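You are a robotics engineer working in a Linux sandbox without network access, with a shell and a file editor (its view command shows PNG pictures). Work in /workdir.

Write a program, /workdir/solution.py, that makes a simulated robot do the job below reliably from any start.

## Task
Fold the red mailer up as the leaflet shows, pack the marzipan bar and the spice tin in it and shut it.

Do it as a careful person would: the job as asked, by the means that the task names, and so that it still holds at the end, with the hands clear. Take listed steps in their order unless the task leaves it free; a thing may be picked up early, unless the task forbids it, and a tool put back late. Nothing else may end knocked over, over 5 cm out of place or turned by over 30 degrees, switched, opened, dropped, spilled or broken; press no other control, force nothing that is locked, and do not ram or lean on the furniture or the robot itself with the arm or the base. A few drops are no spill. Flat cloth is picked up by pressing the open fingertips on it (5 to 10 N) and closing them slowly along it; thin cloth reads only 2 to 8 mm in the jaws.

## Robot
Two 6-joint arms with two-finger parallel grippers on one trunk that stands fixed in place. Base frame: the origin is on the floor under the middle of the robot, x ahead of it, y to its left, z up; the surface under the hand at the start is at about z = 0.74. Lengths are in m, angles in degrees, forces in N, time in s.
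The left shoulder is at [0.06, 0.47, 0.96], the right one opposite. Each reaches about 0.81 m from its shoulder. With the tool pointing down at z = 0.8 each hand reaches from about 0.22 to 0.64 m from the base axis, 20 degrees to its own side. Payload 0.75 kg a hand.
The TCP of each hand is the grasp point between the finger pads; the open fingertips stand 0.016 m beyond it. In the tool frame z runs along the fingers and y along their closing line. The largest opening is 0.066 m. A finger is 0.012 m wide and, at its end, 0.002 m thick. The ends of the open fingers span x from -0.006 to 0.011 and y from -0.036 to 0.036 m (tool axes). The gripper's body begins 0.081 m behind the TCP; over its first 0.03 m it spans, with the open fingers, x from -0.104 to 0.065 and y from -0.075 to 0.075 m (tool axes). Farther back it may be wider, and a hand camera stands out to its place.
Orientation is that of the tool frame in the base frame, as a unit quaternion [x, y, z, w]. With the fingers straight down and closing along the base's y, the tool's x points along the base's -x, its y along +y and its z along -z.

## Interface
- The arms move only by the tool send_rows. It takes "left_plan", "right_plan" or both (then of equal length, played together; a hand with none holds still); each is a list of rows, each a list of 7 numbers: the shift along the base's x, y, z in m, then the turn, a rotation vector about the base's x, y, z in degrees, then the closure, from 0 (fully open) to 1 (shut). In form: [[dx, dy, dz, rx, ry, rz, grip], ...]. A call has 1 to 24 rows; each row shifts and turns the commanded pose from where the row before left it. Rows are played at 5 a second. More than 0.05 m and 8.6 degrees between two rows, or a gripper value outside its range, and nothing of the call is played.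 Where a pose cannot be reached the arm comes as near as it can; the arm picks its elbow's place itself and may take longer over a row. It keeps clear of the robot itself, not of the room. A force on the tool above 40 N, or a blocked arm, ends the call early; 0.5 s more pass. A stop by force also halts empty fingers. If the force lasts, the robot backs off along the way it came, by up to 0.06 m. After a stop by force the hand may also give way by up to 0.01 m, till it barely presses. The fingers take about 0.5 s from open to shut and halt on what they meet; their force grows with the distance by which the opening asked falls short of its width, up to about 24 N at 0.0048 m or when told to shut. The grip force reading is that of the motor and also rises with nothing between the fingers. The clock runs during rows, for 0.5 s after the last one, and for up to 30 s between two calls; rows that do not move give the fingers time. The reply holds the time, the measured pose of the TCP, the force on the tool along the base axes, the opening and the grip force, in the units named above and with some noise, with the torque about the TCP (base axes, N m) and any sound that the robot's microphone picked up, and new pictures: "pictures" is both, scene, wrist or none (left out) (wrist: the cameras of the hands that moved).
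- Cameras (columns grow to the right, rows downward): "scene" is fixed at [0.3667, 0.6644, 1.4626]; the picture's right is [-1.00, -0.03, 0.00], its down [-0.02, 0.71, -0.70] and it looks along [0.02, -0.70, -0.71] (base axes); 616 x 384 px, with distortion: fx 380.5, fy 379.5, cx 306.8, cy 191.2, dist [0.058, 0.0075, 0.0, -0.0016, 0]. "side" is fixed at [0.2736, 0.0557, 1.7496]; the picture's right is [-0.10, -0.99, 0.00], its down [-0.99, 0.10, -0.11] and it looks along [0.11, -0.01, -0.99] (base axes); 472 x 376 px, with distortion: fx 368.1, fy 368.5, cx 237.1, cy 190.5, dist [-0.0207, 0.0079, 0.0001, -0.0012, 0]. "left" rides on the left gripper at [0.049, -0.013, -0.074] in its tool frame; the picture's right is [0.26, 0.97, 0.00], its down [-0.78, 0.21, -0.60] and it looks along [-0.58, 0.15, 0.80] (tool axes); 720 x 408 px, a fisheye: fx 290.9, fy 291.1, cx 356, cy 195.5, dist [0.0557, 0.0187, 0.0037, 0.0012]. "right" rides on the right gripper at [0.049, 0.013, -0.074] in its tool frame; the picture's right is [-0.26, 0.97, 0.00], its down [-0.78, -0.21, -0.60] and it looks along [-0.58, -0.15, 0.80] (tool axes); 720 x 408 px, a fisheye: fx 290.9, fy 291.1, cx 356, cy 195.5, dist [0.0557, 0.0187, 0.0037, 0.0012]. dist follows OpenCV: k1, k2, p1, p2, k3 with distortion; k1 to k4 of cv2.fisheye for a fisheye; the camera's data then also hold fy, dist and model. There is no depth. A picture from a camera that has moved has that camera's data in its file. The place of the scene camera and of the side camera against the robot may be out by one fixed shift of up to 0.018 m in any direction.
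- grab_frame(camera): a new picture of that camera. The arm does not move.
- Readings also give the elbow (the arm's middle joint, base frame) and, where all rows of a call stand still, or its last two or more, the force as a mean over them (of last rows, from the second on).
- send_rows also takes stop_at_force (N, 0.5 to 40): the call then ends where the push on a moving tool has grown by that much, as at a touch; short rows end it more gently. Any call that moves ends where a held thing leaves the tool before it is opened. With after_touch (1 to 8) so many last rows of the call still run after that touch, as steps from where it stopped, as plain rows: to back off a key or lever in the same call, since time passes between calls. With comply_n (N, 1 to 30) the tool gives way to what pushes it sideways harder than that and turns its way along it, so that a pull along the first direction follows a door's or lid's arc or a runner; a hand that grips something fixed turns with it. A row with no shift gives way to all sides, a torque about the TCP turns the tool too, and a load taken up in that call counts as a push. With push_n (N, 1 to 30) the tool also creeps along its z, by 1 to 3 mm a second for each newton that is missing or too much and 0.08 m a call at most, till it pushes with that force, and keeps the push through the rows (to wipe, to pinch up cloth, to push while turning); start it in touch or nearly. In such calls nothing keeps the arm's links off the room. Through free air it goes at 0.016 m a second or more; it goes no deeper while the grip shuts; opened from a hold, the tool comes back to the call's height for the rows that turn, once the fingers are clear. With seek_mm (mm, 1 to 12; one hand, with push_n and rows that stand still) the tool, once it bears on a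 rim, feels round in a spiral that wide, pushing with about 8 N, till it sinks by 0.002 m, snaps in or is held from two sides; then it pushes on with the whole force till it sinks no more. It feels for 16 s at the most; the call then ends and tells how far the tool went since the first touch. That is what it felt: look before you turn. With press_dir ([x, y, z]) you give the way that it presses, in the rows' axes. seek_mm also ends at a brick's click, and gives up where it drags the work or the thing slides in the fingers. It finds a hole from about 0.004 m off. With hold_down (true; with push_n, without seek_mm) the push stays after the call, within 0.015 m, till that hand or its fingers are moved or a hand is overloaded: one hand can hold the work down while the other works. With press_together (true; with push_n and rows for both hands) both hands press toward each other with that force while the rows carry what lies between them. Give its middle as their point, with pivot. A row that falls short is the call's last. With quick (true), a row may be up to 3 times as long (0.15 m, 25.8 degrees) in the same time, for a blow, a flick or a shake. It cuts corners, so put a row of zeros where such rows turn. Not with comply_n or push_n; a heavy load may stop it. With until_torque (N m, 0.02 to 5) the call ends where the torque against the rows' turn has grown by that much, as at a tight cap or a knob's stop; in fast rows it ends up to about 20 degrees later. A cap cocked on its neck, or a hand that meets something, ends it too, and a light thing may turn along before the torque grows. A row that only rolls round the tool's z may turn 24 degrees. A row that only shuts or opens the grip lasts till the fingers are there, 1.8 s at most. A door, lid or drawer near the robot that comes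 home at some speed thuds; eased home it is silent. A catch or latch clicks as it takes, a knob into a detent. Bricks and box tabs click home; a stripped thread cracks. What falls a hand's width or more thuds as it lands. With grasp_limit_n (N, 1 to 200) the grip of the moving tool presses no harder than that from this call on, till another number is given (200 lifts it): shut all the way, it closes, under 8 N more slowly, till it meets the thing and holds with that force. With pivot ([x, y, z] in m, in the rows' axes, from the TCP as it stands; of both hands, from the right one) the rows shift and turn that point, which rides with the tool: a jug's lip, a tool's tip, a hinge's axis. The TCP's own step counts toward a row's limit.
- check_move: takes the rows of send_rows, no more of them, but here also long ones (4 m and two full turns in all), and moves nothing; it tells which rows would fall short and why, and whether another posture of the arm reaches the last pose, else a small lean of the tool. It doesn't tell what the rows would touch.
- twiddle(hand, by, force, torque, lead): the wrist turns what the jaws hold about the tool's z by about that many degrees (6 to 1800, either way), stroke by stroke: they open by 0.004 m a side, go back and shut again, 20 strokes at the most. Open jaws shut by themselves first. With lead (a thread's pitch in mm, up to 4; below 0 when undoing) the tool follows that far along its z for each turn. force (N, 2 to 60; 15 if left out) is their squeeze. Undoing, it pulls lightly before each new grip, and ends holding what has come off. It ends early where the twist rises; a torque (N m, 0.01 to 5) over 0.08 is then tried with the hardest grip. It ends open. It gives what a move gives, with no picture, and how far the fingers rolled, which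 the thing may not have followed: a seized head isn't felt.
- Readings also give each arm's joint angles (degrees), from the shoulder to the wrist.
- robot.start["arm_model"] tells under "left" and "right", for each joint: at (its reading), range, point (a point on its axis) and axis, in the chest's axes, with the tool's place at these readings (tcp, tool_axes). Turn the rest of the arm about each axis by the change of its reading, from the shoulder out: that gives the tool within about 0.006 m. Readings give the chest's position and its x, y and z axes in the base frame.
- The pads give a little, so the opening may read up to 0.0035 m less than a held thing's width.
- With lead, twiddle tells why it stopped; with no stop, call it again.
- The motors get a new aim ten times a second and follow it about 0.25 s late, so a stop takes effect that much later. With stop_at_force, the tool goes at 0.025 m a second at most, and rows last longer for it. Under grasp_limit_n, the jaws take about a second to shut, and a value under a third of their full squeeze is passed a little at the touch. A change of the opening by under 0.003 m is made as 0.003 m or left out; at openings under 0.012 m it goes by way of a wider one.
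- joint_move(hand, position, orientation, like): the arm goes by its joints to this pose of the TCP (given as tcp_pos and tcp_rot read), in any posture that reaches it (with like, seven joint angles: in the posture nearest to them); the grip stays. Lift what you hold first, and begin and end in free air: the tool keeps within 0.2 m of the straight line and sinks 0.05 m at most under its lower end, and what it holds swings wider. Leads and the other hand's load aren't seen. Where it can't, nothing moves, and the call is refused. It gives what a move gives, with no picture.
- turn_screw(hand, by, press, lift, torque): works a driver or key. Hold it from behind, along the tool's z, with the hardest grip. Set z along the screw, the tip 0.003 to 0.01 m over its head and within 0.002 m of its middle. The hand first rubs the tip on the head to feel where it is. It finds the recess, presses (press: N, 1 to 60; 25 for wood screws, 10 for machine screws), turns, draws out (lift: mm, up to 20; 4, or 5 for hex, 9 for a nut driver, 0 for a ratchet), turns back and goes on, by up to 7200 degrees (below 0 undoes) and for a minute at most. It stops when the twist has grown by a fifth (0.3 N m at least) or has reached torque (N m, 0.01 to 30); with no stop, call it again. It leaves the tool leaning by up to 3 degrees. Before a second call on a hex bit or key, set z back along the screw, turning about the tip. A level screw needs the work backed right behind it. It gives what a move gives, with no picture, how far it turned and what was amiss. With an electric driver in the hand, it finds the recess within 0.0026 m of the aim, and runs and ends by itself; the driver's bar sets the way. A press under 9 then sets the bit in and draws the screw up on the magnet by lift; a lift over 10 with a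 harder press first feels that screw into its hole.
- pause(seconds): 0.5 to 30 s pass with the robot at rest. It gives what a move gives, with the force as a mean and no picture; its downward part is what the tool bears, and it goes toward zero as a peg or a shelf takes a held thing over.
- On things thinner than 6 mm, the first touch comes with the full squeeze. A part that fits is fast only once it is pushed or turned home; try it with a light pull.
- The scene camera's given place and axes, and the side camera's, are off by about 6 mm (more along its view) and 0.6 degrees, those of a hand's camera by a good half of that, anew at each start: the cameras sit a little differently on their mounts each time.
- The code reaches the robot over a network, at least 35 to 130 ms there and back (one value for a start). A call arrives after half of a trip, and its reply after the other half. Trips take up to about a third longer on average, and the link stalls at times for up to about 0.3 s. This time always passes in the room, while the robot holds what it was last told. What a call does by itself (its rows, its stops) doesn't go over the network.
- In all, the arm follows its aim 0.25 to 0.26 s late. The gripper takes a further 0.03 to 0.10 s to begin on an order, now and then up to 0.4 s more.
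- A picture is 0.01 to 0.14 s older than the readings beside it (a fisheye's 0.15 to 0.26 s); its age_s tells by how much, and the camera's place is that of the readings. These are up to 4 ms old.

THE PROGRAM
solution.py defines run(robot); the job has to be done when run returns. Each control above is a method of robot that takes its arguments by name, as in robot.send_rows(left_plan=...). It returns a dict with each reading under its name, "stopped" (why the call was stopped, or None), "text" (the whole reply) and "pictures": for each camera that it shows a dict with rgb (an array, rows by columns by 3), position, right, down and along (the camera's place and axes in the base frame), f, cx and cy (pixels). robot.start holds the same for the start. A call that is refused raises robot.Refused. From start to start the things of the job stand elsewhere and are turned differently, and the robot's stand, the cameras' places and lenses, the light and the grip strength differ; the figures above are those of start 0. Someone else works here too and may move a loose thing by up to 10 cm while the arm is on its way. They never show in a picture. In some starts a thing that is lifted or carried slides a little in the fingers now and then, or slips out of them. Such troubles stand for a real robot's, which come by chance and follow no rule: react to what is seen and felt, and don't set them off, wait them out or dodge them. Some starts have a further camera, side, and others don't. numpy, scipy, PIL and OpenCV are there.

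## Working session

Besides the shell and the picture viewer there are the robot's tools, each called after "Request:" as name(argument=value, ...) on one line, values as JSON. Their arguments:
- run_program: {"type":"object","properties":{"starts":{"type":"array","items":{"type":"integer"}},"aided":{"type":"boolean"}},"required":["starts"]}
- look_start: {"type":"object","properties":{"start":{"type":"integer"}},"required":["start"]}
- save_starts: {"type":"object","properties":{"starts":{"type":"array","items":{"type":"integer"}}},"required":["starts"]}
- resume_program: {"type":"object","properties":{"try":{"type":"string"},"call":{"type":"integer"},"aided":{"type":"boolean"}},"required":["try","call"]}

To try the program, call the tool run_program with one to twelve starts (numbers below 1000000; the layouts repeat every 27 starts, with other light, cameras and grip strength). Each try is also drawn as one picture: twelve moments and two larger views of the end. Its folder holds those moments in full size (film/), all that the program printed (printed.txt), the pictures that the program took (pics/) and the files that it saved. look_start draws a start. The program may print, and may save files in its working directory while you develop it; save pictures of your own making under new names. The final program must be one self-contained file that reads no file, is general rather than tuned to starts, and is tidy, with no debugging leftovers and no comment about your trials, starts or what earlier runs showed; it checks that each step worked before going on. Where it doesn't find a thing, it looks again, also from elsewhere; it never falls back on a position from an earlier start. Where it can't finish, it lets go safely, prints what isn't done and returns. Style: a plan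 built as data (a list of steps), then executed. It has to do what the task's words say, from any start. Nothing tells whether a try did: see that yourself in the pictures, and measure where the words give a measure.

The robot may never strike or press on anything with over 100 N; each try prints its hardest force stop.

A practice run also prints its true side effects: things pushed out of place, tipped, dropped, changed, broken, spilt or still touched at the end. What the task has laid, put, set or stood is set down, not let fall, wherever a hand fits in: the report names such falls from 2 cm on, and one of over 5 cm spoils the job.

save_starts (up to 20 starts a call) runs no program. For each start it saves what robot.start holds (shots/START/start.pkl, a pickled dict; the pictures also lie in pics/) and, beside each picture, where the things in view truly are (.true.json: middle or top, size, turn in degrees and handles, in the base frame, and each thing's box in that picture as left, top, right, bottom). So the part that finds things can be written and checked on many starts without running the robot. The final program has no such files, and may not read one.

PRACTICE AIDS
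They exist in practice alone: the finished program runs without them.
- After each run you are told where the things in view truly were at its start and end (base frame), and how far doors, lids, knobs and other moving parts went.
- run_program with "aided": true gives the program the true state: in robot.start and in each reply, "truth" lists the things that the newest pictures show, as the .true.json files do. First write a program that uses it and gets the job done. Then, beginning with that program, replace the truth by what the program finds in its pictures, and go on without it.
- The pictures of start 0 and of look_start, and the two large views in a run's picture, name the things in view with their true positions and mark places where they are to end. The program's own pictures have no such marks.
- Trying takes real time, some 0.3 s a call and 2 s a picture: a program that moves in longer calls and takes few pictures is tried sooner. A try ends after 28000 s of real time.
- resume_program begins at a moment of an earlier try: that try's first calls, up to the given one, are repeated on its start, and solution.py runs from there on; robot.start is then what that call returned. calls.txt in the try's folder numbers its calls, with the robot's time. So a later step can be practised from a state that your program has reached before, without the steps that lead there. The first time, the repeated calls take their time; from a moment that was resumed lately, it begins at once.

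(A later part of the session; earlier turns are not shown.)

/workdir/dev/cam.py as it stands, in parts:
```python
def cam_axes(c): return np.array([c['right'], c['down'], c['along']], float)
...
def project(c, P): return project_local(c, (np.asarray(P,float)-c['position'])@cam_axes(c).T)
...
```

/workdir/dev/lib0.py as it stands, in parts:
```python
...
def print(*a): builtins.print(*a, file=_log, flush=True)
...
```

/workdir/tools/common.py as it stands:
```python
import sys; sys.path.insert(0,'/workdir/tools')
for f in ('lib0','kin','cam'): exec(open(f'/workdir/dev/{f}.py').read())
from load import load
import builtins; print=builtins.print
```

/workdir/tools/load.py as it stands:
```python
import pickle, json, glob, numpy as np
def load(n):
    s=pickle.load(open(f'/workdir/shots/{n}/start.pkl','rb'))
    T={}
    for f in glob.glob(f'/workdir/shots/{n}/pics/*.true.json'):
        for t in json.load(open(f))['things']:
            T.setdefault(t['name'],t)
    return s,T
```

```bash
cd /workdir
cat > /tmp/t.py <<'E'
exec(open('/workdir/tools/common.py').read())
rows=[]
for n in (0,2,5):
    s,T=load(n); ims=[]
    for h in ('left','right'):
        c=s['pictures'][h]; p=np.array(s[h+'_tcp_pos']); q=Rot.from_quat(s[h+'_tcp_rot'])
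        if n==0: print(h,q.inv().apply(c['position']-p),q.inv().apply(cam_axes(c)))
        for sg in (-1,1):
            P=p+q.apply([[0.009,sg*0.033,0.016],[-0.003,sg*0.033,0.016],[0.009,sg*0.035,0.016]]); uv=project(c,P); o=np.round(uv[0]).astype(int)-[35,20]
            im=cv2.resize(c['rgb'][o[1]:o[1]+70,o[0]:o[0]+70],None,fx=5,fy=5,interpolation=cv2.INTER_CUBIC); im=(255*(im/255.)**0.6).astype(np.uint8)
            for u in uv: cv2.circle(im,tuple(np.round((u-o+0.5)*5).astype(int)),3,(255,255,0),-1)
            ims.append(im)
    rows.append(np.hstack(ims))
cv2.imwrite('out/a.png',np.vstack(rows)[:,:,::-1])
for n in range(0,27,3):
    s,T=load(n); print([(c['f'],c['cx'],c['cy']) for c in (s['pictures']['left'],s['pictures']['right'])],[s['pictures'][k]['rgb'].shape for k in ('left','side','scene')], s['left_gripper_width'])
E
python3 /tmp/t.py
```

```text
left [ 0.0484 -0.0134 -0.0737] [[ 0.2583  0.9661 -0.0008]
 [-0.7744  0.2064 -0.598 ]
 [-0.5775  0.155   0.8016]]
right [ 0.0491  0.0124 -0.0731] [[-0.2556  0.9668 -0.0003]
 [-0.7747 -0.205  -0.5982]
 [-0.5784 -0.1528  0.8013]]
[(290.9, 356.0, 195.5), (290.9, 356.0, 195.5)] [(408, 720, 3), (376, 472, 3), (384, 616, 3)] 0.066
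[(290.9, 356.0, 195.5), (290.9, 356.0, 195.5)] [(408, 720, 3), (376, 472, 3), (384, 616, 3)] 0.0661
[(290.9, 356.0, 195.5), (290.9, 356.0, 195.5)] [(408, 720, 3), (376, 472, 3), (384, 616, 3)] 0.0661
[(290.9, 356.0, 195.5), (290.9, 356.0, 195.5)] [(408, 720, 3), (376, 472, 3), (384, 616, 3)] 0.066
[(290.9, 356.0, 195.5), (290.9, 356.0, 195.5)] [(408, 720, 3), (376, 472, 3), (384, 616, 3)] 0.066
[(290.9, 356.0, 195.5), (290.9, 356.0, 195.5)] [(408, 720, 3), (376, 472, 3), (384, 616, 3)] 0.066
[(290.9, 356.0, 195.5), (290.9, 356.0, 195.5)] [(408, 720, 3), (376, 472, 3), (384, 616, 3)] 0.066
[(290.9, 356.0, 195.5), (290.9, 356.0, 195.5)] [(408, 720, 3), (376, 472, 3), (384, 616, 3)] 0.066
[(290.9, 356.0, 195.5), (290.9, 356.0, 195.5)] [(408, 720, 3), (376, 472, 3), (384, 616, 3)] 0.066
```

View /workdir/out/a.png

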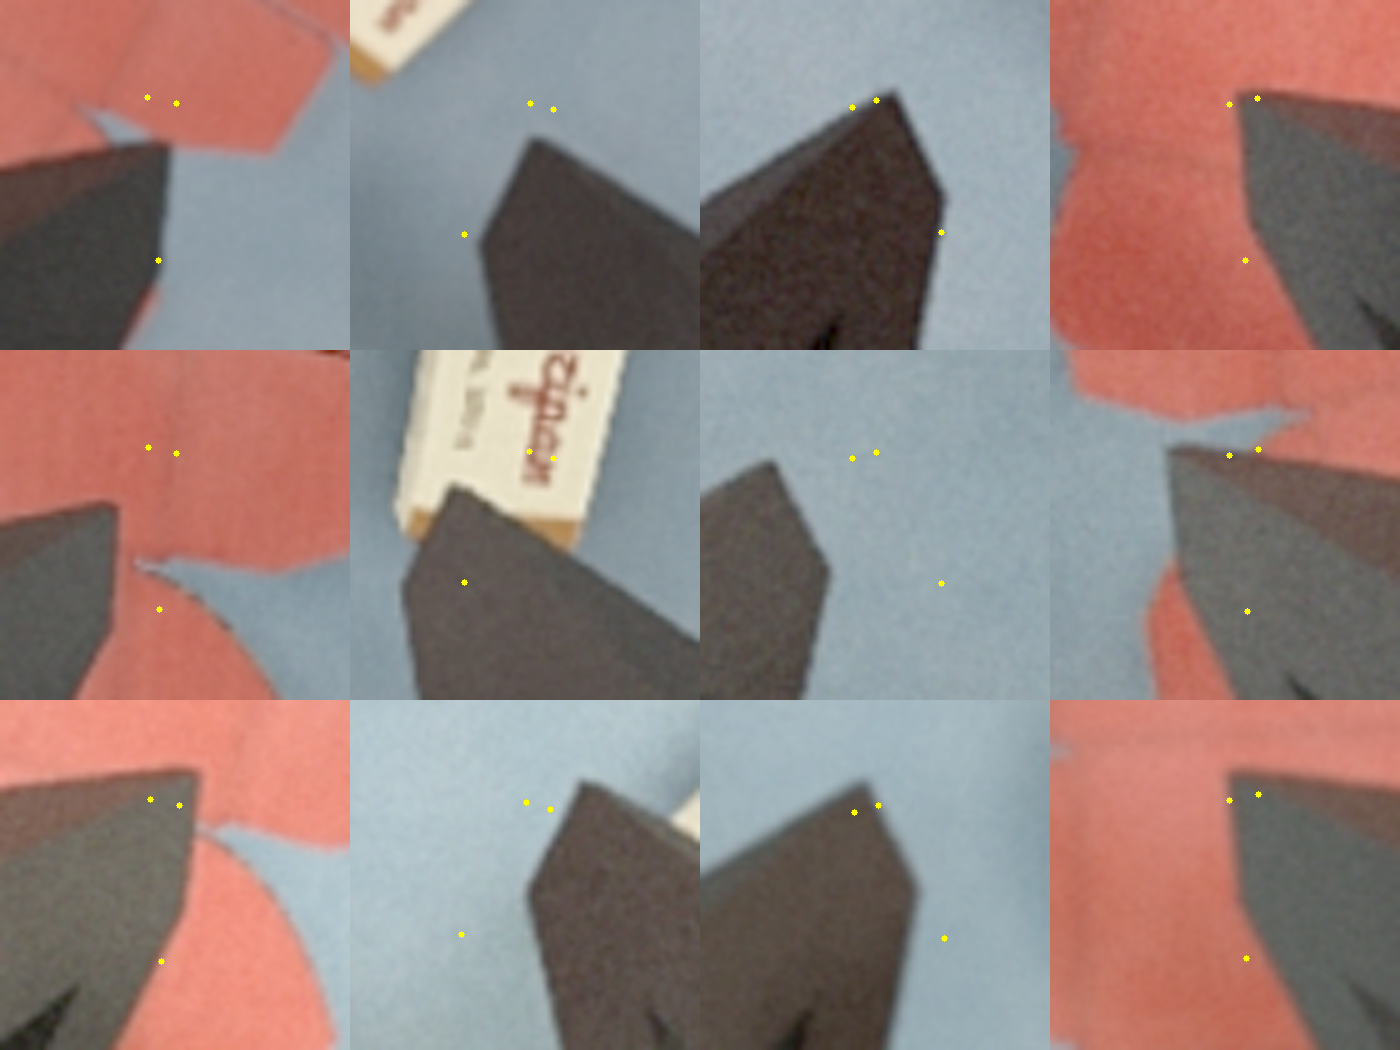

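```bash
cd /workdir; cat > dev/tips.py <<'E'
FINGER = np.array([[12.0,5.3,4.0],[9.0,0.5,16.0],[-0.5,0.0,16.0],[-5.3,0.8,4.0]])/1000
def finger_edges(width, model=None):
    model = FINGER if model is None else model
    P, D, side = [], [], []
    for s in (-1, 1):
        V = (model+[0, width/2, 0])*[1, s, 1]
        for a, b in zip(V[:-1], V[1:]):
            for t in np.linspace(0.12, 0.88, 9): P.append(a+t*(b-a)); D.append((b-a)*0.01); side.append(s)
    return np.array(P), np.array(D), np.array(side)
def find_mount(c, tcp, M, width, model=None):
    """shift of the camera on its mount (tool axes), from the outline of the two fingertips"""
    P, D, side = finger_edges(width, model)
    def pix(t, P): return project(c, tcp+(P-t)@M.T)
    V = np.log(cv2.GaussianBlur(c['rgb'].astype(np.float32), (0,0), 1.0).max(2)+10)
    uv = pix(np.zeros(3), P); n = (pix(np.zeros(3), P+D)-uv)[:, ::-1]*[1,-1]; n /= np.linalg.norm(n, axis=1, keepdims=True)
    for s in (-1, 1):
        k = side == s; n[k] *= np.sign(((uv[k]-uv[k].mean(0))*n[k]).sum())
    def at(S): return map_coordinates(V, [S[...,1], S[...,0]], order=1, mode='nearest')
    J = np.stack([(pix(e*1e-3, P)-uv) for e in np.eye(3)], -1)
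    g = np.arange(-12, 12.1, 0.8); T = np.stack(np.meshgrid(g, g, g[::2]), -1).reshape(-1, 3)
    T = T@(cam_axes(c)@M); S = uv[::2]+np.einsum('pij,tj->tpi', J[::2], T)
    score = np.clip(at(S+2.5*n[::2])-at(S-2.5*n[::2]), -0.1, 0.35).mean(1)
    t = T[score.argmax()]/1000
    for reach in (4, 2.5):
        d = np.linspace(-reach, reach, 17); uv = pix(t, P); a = np.exp(at(uv[:,None]+d[None,:,None]*n[:,None]))
        w = np.clip(np.diff(a, axis=1), 0, None)**3+1e-9; seen = uv+n*((w*(d[1:]+d[:-1])/2).sum(1)/w.sum(1))[:,None]
        sol = least_squares(lambda t: ((pix(t, P)-seen)*n).sum(1), t, loss='cauchy', f_scale=0.5, x_scale=1e-3); t = sol.x
    return t, (np.abs(sol.fun) < 0.7).mean(), seen, n
E
cat > /tmp/t.py <<'E'
exec(open('/workdir/tools/common.py').read()); exec(open('/workdir/dev/blank.py').read()); exec(open('/workdir/dev/tips.py').read())
np.set_printoptions(precision=1, suppress=True, linewidth=200)
V=[]
for n in range(27):
    s,T=load(n)
    for h in ('left','right'): V.append((s['pictures'][h],np.array(s[h+'_tcp_pos']),Rot.from_quat(s[h+'_tcp_rot']).as_matrix(),s[h+'_gripper_width']))
import time
for it in range(4):
    t0=time.time(); O=[find_mount(*v) for v in V]; t=np.array([o[0] for o in O]); q=np.array([o[1] for o in O]); good=np.flatnonzero(q>np.percentile(q,15))
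    print(t[0::2].mean(0)*1000,t[1::2].mean(0)*1000,t.std(0)*1000,np.sort(q)[[0,1,2,5,27]]*100,(time.time()-t0)/54)
    def mod(x): return np.array([[x[0],x[1],4],[x[2],x[3],16],[x[4],0,16],[x[5],x[6],4]])/1000
    def res(x):
        P,_,_=finger_edges(0.066,mod(x)); tt=x[7:].reshape(-1,3)/1000
        return np.concatenate([((project(V[i][0],V[i][1]+(P-tt[k])@V[i][2].T)-O[i][2])*O[i][3]).sum(1) for k,i in enumerate(good)]+[tt.mean(0)*[3000,0,0],(x[:7]-x0[:7])*0.3])
    F=FINGER*1000; x0=np.r_[F[0,0],F[0,1],F[1,0],F[1,1],F[2,0],F[3,0],F[3,1],t[good].ravel()*1000]
    x=least_squares(res,x0,loss='cauchy',f_scale=0.5,max_nfev=6).x; FINGER=mod(x); print((FINGER*1000).round(2).tolist())
print(t[:12]*1000)
for k in (0,3,5,7,9):
    H=pickle.load(open(f'runs/008_start5/hist.pkl','rb')); r=H[2*k+1 if k<9 else 1][1]
    print([(o[0]*1000,round(o[1],2)) for o in [find_mount(r['pictures'][h],np.array(r[h+'_tcp_pos']),Rot.from_quat(r[h+'_tcp_rot']).as_matrix(),r[h+'_gripper_width']) for h in ('left','right')]])
E
time python3 /tmp/t.py
```

```text
[ 0.2 -0.1 -0.1] [ 0.4  0.8 -2.2] [3.  2.4 3.7] [63.  72.2 72.2 74.1 85.2] 0.0913788256821809
[[11.71, 5.57, 4.0], [9.21, 0.29, 16.0], [-0.9, 0.0, 16.0], [-5.08, 1.09, 4.0]]
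[ 0.2 -0.1 -0. ] [ 0.4  0.7 -2.1] [3.  2.4 3.7] [ 72.2  79.6  79.6  83.3 100. ] 0.09724440839555529
[[10.6, 7.98, 4.0], [8.9, 0.1, 16.0], [-1.41, 0.0, 16.0], [-5.43, 1.02, 4.0]]
[-0.3 -0.1  0.2] [-0.1  0.7 -1.9] [3.  2.4 3.7] [ 81.5  81.5  83.3  88.9 100. ] 0.09867669034887243
[[10.66, 8.74, 4.0], [9.25, 0.08, 16.0], [-1.11, 0.0, 16.0], [-5.24, 1.09, 4.0]]
[ 0.  -0.1  0.3] [ 0.3  0.7 -1.8] [3.  2.4 3.7] [ 79.6  83.3  87.   90.7 100. ] 0.09763600208141186
[[10.62, 8.85, 4.0], [9.27, 0.08, 16.0], [-1.12, 0.0, 16.0], [-5.3, 1.11, 4.0]]
[[ 1.8 -0.6  1.3]
 [ 0.1 -0.9 -2.1]
 [ 3.  -1.  -4.5]
 [-2.  -1.  -4.9]
 [ 5.   3.7 -2.1]
 [-3.7  5.3  4.4]
 [ 1.6 -3.9 -0.3]
 [-0.9  3.2  2.8]
 [-1.2 -0.6 -2.2]
 [-2.4 -1.7  4.6]
 [-4.  -2.   2.3]
 [-2.   0.1 -0.4]]
[(array([-4.2, -2.2,  2. ]), np.float64(0.93)), (array([-2.3,  0.1, -0.7]), np.float64(1.0))]
[(array([-4. , -1.7,  2.1]), np.float64(0.93)), (array([-2.6,  0.2, -0. ]), np.float64(1.0))]
[(array([-4.1, -1.7,  2.1]), np.float64(0.91)), (array([-3. ,  0.4,  0.3]), np.float64(1.0))]
[(array([-4.2, -2.1,  2. ]), np.float64(0.8)), (array([-2.6,  0. , -0.4]), np.float64(1.0))]
[(array([-4.2, -2.2,  2. ]), np.float64(0.93)), (array([-2.3,  0.1, -0.7]), np.float64(1.0))]
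real	0m27.684s
user	0m28.555s
sys	0m0.315s
```

```bash
cd /workdir; ls . dev tools runs; wc -l dev/*.py tools/*
```

```text
.:
dev
log.txt
out
pics
runs
shots
solution.py
start0
tools

dev:
blank.py
cam.py
e1.py
e2.py
e3.py
e4.py
e5.py
e6.py
e7.py
kin.py
lib0.py
state.py
tips.py

runs:
003_start0
004_start2
005_start2
006_start5
007_start5
008_start20
008_start5
008_start6
009_start20
009_start5
010_start5

tools:
common.py
load.py
mk.sh
state.py
tips.py
v.sh
   43 dev/blank.py
   30 dev/cam.py
   12 dev/e1.py
   15 dev/e2.py
   15 dev/e3.py
   10 dev/e4.py
   17 dev/e5.py
   29 dev/e6.py
   21 dev/e7.py
   34 dev/kin.py
   54 dev/lib0.py
    3 dev/state.py
   28 dev/tips.py
    4 tools/common.py
    8 tools/load.py
    1 tools/mk.sh
   10 tools/state.py
    7 tools/tips.py
   17 tools/v.sh
  358 total
```

```bash
cd /workdir; cat dev/lib0.py dev/kin.py dev/cam.py dev/blank.py dev/tips.py
```

```text
import numpy as np, cv2, pickle, json
from scipy.spatial.transform import Rotation as Rot
np.set_printoptions(precision=4, suppress=True, linewidth=200)
import builtins
_log = open('log.txt','w')
def print(*a): builtins.print(*a, file=_log, flush=True)
DOWN = Rot.from_quat([0, 1, 0, 0])
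def rz(a): return Rot.from_euler('z', a, degrees=True)
def ry(a): return Rot.from_euler('y', a, degrees=True)
def rx(a): return Rot.from_euler('x', a, degrees=True)
class Rig:
    def __init__(s, robot):
        s.hist = []; s.r = robot; s.last = robot.start
        s.p, s.q, s.g = {}, {}, {}
        if 'left_tcp_pos' in robot.start:
            for h in ('left','right'):
                s.p[h] = np.array(robot.start[h+'_tcp_pos']); s.q[h] = Rot.from_quat(robot.start[h+'_tcp_rot']); s.g[h] = float(np.clip(1-robot.start[h+'_gripper_width']/0.066,0,1))
    def go(s, step=0.03, rstep=8, hold=0, n=None, kw={}, **t):
        N = 1
        T = {}
        for h, v in t.items():
            p, q, g = v
            p = s.p[h] if p is None else np.array(p, float); q = s.q[h] if q is None else q; g = s.g[h] if g is None else g
            rv = (q*s.q[h].inv()).as_rotvec(degrees=True)
            N = max(N, int(np.ceil(np.linalg.norm(p-s.p[h])/step)), int(np.ceil(np.linalg.norm(rv)/rstep)))
            T[h] = (p, q, g, rv)
        if n: N = max(N, n)
        rows = {h: [[*map(float,(p-s.p[h])/N), *map(float,rv/N), float(g)]]*N + [[0,0,0,0,0,0,float(g)]]*hold for h,(p,q,g,rv) in T.items()}
        for h,(p,q,g,rv) in T.items(): s.p[h], s.q[h], s.g[h] = p, q, g
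        M = N+hold
        for i in range(0, M, 24):
            s.last = s.r.send_rows(**{h+'_plan': r[i:i+24] for h, r in rows.items()}, **kw)
            if s.last['stopped']: print('STOPPED', s.last['stopped']); break
        for h in t: s.show(h)
        s.hist.append(({h:(s.p[h].copy(), s.q[h].as_quat(), s.g[h]) for h in s.p}, s.last)); pickle.dump(s.hist, open('hist.pkl','wb'))
        return s.last
    def show(s, h):
        L = s.last
        print(h[0], 'cmd', (s.p[h]*1000).round(0), 'err', ((np.array(L[h+'_tcp_pos'])-s.p[h])*1000).round(1), 'rot', (Rot.from_quat(L[h+'_tcp_rot'])*s.q[h].inv()).as_rotvec(degrees=True).round(1), 'F', L[h+'_ft_force'], 'w', L[h+'_gripper_width'])
    def grab(s, cam, name):
        r = s.r.grab_frame(camera=cam)
        pickle.dump(r, open(name+'.pkl','wb'))
        return r
SHORT = {'front wall':'F','back wall':'B','lid':'lid','tuck flap':'tuck'}
for a in ('left','right'):
    for b,c in (('front ear','fe'),('back ear','be'),('outer wall','o'),('wall top','t'),('inner wall','i'),('lid wing','w')): SHORT[a+' '+b]=a[0].upper()+c
def tr(r):
    if 'truth' not in r: return ''
    T = r['truth']; T = T['things'] if isinstance(T, dict) else T
    o = []; m = ''
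    for t in T:
        if 'now' in t: o.append('%s=%.0f' % (SHORT[t['name'][11:]], t['now']))
        if t['name'] == 'red mailer': m = '%s %s %s' % (t['centre'], t['yaw'], t['tilt'])
    return m+' '+' '.join(sorted(o))
SHOULDER = {'left': np.array([0.06, 0.47, 0.96]), 'right': np.array([0.06, -0.47, 0.96])}
UPPER, FORE, TOOL = 0.3059, 0.3, 0.1997
def ik(h, p, q):
    """joint angles j1,j2,j4,j5,j6,j7 (signs as right arm), wrist distance"""
    M = q.as_matrix(); w = p - TOOL*M[:,2] - SHOULDER[h]
    d = np.linalg.norm(w); j1 = np.arctan2(w[1], w[0]); r = np.hypot(w[0], w[1])
    dd = min(d, UPPER+FORE-1e-4)
    a = np.arccos((UPPER**2+dd**2-FORE**2)/(2*UPPER*dd)); b = np.arccos((UPPER**2+FORE**2-dd**2)/(2*UPPER*FORE))
    el = np.arctan2(w[2], r)+a
    j2 = np.pi/2-el; j4 = np.pi-b
    fe = el-j4
    F = (Rot.from_euler('z', j1)*Rot.from_euler('y', -fe)).as_matrix()
    z = F.T@M[:,2]
    j6 = np.arccos(np.clip(z[0],-1,1)); j5 = np.arctan2(z[1], -z[2])
    G = F@(Rot.from_euler('x', j5)*Rot.from_euler('y', j6)).as_matrix()
    y = G.T@M[:,1]
    j7 = np.arctan2(y[2], y[1])
    return np.degrees([j1,j2,j4,j5,j6,j7]), d
def tool(z, x=None, y=None):
    z = np.array(z,float); z/=np.linalg.norm(z)
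    if x is not None:
        x = np.array(x,float); x-=z*(x@z); x/=np.linalg.norm(x); y=np.cross(z,x)
    else:
        y = np.array(y,float); y-=z*(y@z); y/=np.linalg.norm(y); x=np.cross(y,z)
    return Rot.from_matrix(np.c_[x,y,z])
def chain(h, j):
    j = np.radians(j); S = SHOULDER[h]
    A = Rot.from_euler('z', j[0]); B = A*Rot.from_euler('y', j[1]-np.pi/2); E = S+B.apply([UPPER,0,0])
    C = B*Rot.from_euler('y', j[2]); W = E+C.apply([FORE,0,0])
    D = C*Rot.from_euler('x', j[3]); G = D*Rot.from_euler('y', j[4]); H = G*Rot.from_euler('x', j[5])
    p = W+H.apply([TOOL,0,0])
    ax = np.array([[0,0,1], A.apply([0,1,0]), A.apply([0,1,0]), C.apply([1,0,0]), D.apply([0,1,0]), G.apply([1,0,0])])
    pts = np.array([S,S,E,W,W,W])
    return p, H*Rot.from_euler('y', np.pi/2), np.vstack([np.cross(ax, p-pts).T, ax.T])
def cam_axes(c): return np.array([c['right'], c['down'], c['along']], float)
def project_local(c, P):
    P = np.asarray(P, float); k = c['dist']
    if c['model'] == 'fisheye':
        r = np.hypot(P[...,0], P[...,1])+1e-12; t = np.arctan2(r, P[...,2]); t2 = t*t
        s = t*(1+t2*(k[0]+t2*(k[1]+t2*(k[2]+t2*k[3]))))/r
        u, v = P[...,0]*s, P[...,1]*s
    else:
        x, y = P[...,0]/P[...,2], P[...,1]/P[...,2]; r2 = x*x+y*y
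        s = 1+r2*(k[0]+r2*(k[1]+r2*k[4]))
        u = x*s+2*k[2]*x*y+k[3]*(r2+2*x*x); v = y*s+k[2]*(r2+2*y*y)+2*k[3]*x*y
    return np.stack([u*c['f']+c['cx'], v*c['fy']+c['cy']], -1)
def project(c, P): return project_local(c, (np.asarray(P,float)-c['position'])@cam_axes(c).T)
def rays_local(c, uv):
    uv = np.asarray(uv, float); k = c['dist']
    u, v = (uv[...,0]-c['cx'])/c['f'], (uv[...,1]-c['cy'])/c['fy']
    if c['model'] == 'fisheye':
        r = np.hypot(u, v)+1e-12; t = r.copy()
        for _ in range(10):
            t2 = t*t; t = r/(1+t2*(k[0]+t2*(k[1]+t2*(k[2]+t2*k[3]))))
        return np.stack([u/r*np.sin(t), v/r*np.sin(t), np.cos(t)], -1)
    x, y = u.copy(), v.copy()
    for _ in range(8):
        r2 = x*x+y*y; s = 1+r2*(k[0]+r2*(k[1]+r2*k[4]))
        x, y = (u-2*k[2]*x*y-k[3]*(r2+2*x*x))/s, (v-k[2]*(r2+2*y*y)-2*k[3]*x*y)/s
    d = np.stack([x, y, np.ones_like(x)], -1)
    return d/np.linalg.norm(d, axis=-1, keepdims=True)
def rays(c, uv): return rays_local(c, uv)@cam_axes(c)
def on_plane(c, uv, z):
    d = rays(c, uv); return c['position']+d*((z-c['position'][2])/d[...,2])[...,None]
TABLE, CARD = 0.74, 0.0028
HALF = [(-109.1,0),(-109.9,3.8),(-112,7.1),(-115.3,9.2),(-119.1,10),(-119.1,94.5),(-117.2,94.5),(-117.2,117.3),(-101.4,146),(-64,146),(-61,143),(-61,140),(-58.2,140),(-58.2,160.6),(-54.2,160.6),(-51.1,228.1),(-41,228.1),(-39,229.3),(-21,229.3),(-19,228.1),(19,228.1),(21,229.3),(39,229.3),(41,228.1),(51.1,228.1),(54.2,160.6),(58.2,160.6),(58.2,140),(61,140),(61,143),(64,146),(101.4,146),(117.2,117.3),(117.2,94.5),(119.7,94.5),(121.5,84.1),(130.1,103.9),(145.7,120),(170,136.2),(206.6,136.2),(224.1,84.1),(229,84.1),(229,77.5),(268,77.5),(274.7,76.2),(280.3,72.4),(284.1,66.8),(285.4,60),(285.4,0)]
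def outline_field():
    P = np.array(HALF+[(x,-y) for x,y in HALF[::-1]], float)
    m = np.zeros((2400,2400), np.uint8)
    cv2.fillPoly(m, [np.round((P[:,::-1]+[400,320])*3*16).astype(np.int32)], 1, shift=4)
    d = cv2.distanceTransform(1-m, cv2.DIST_L2, 5)-cv2.distanceTransform(m, cv2.DIST_L2, 5)
    return d/3000
FIELD = outline_field()
from scipy.ndimage import map_coordinates
from scipy.optimize import least_squares
def field(P): return map_coordinates(FIELD, [(P[:,0]+0.32)*3000, (P[:,1]+0.4)*3000], order=1, mode='nearest')
def colours(c):
    f = cv2.GaussianBlur(c['rgb'].astype(np.float32), (0,0), 0.8); s = f.sum(2)+30
    return (f[...,0]-np.maximum(f[...,1], f[...,2]))/s, (f[...,2]-f[...,0])/s, s
def rim(c):
    red, blue, s = colours(c)
    R = (red > 0.13).astype(np.uint8); R = cv2.morphologyEx(R, cv2.MORPH_OPEN, np.ones((3,3),np.uint8))
    n, lab, st, _ = cv2.connectedComponentsWithStats(R)
    R = np.isin(lab, 1+np.flatnonzero(st[1:,4] > 400)).astype(np.uint8)
    B = cv2.morphologyEx(((blue > 0.04) & (s > 110)).astype(np.uint8), cv2.MORPH_OPEN, np.ones((3,3),np.uint8))
    e = (R > cv2.erode(R, np.ones((3,3),np.uint8), borderValue=1)) & (cv2.dilate(B, np.ones((9,9),np.uint8)) > 0)
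    v, u = np.nonzero(e); uv = np.c_[u, v].astype(float)
    g = np.c_[cv2.Sobel(red,-1,1,0)[v,u], cv2.Sobel(red,-1,0,1)[v,u]]; n = -g/(np.linalg.norm(g,axis=1,keepdims=True)+1e-9)
    t = np.linspace(-3,3,13); S = uv[:,None]+t[None,:,None]*n[:,None]
    f = c['rgb'].astype(np.float32); a = map_coordinates(f[...,0]-(f[...,1]+f[...,2])/2, [S[...,1],S[...,0]], order=1, mode='nearest')
    w = np.clip(-np.diff(a,axis=1),0,None)**2+1e-6
    return uv+n*((w*(t[1:]+t[:-1])/2).sum(1)/w.sum(1))[:,None], n
def moved(c, x):
    R = Rot.from_rotvec(x[3:6]); return dict(c, position=c['position']+x[:3], **{k: R.apply(c[k]) for k in ('right','down','along')})
def fit_camera(c, centre, Y, x0=None):
    uv, n = rim(c); d = rays(c, uv); d2 = rays(c, uv+n); Yi = Y.inv()
    def hit(x, d):
        e = Rot.from_rotvec(x[3:]).apply(d); o = c['position']+x[:3]
        return Yi.apply(o+e*((TABLE+CARD-o[2])/np.minimum(e[:,2],-0.05))[:,None]-centre)
    x = np.zeros(6) if x0 is None else x0
    for scale in (30, 10, 3, 1, 0.7):
        P = hit(x, d); f = field(P); px = np.linalg.norm(hit(x, d2)-P, axis=1)
        px = np.maximum(np.abs(field(hit(x, d2))-f), 0.4*px) if scale < 4 else px
        k = np.abs(f) < max(0.003, scale*0.002)
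        x = least_squares(lambda x: np.r_[field(hit(x, d[k]))/px[k], x[:3]/0.01*scale*2, x[3:]/0.06*scale*2], x, loss='cauchy', f_scale=scale, x_scale=[.01]*3+[.05]*3).x
    r = field(hit(x, d))/px
    return x, (np.abs(r) < 1.5).sum(), len(r), np.median(np.abs(r))
FINGER = np.array([[12.0,5.3,4.0],[9.0,0.5,16.0],[-0.5,0.0,16.0],[-5.3,0.8,4.0]])/1000
def finger_edges(width, model=None):
    model = FINGER if model is None else model
    P, D, side = [], [], []
    for s in (-1, 1):
        V = (model+[0, width/2, 0])*[1, s, 1]
        for a, b in zip(V[:-1], V[1:]):
            for t in np.linspace(0.12, 0.88, 9): P.append(a+t*(b-a)); D.append((b-a)*0.01); side.append(s)
    return np.array(P), np.array(D), np.array(side)
def find_mount(c, tcp, M, width, model=None):
    """shift of the camera on its mount (tool axes), from the outline of the two fingertips"""
    P, D, side = finger_edges(width, model)
    def pix(t, P): return project(c, tcp+(P-t)@M.T)
    V = np.log(cv2.GaussianBlur(c['rgb'].astype(np.float32), (0,0), 1.0).max(2)+10)
    uv = pix(np.zeros(3), P); n = (pix(np.zeros(3), P+D)-uv)[:, ::-1]*[1,-1]; n /= np.linalg.norm(n, axis=1, keepdims=True)
    for s in (-1, 1):
        k = side == s; n[k] *= np.sign(((uv[k]-uv[k].mean(0))*n[k]).sum())
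    def at(S): return map_coordinates(V, [S[...,1], S[...,0]], order=1, mode='nearest')
    J = np.stack([(pix(e*1e-3, P)-uv) for e in np.eye(3)], -1)
    g = np.arange(-12, 12.1, 0.8); T = np.stack(np.meshgrid(g, g, g[::2]), -1).reshape(-1, 3)
    T = T@(cam_axes(c)@M); S = uv[::2]+np.einsum('pij,tj->tpi', J[::2], T)
    score = np.clip(at(S+2.5*n[::2])-at(S-2.5*n[::2]), -0.1, 0.35).mean(1)
    t = T[score.argmax()]/1000
    for reach in (4, 2.5):
        d = np.linspace(-reach, reach, 17); uv = pix(t, P); a = np.exp(at(uv[:,None]+d[None,:,None]*n[:,None]))
        w = np.clip(np.diff(a, axis=1), 0, None)**3+1e-9; seen = uv+n*((w*(d[1:]+d[:-1])/2).sum(1)/w.sum(1))[:,None]
        sol = least_squares(lambda t: ((pix(t, P)-seen)*n).sum(1), t, loss='cauchy', f_scale=0.5, x_scale=1e-3); t = sol.x
    return t, (np.abs(sol.fun) < 0.7).mean(), seen, n
```

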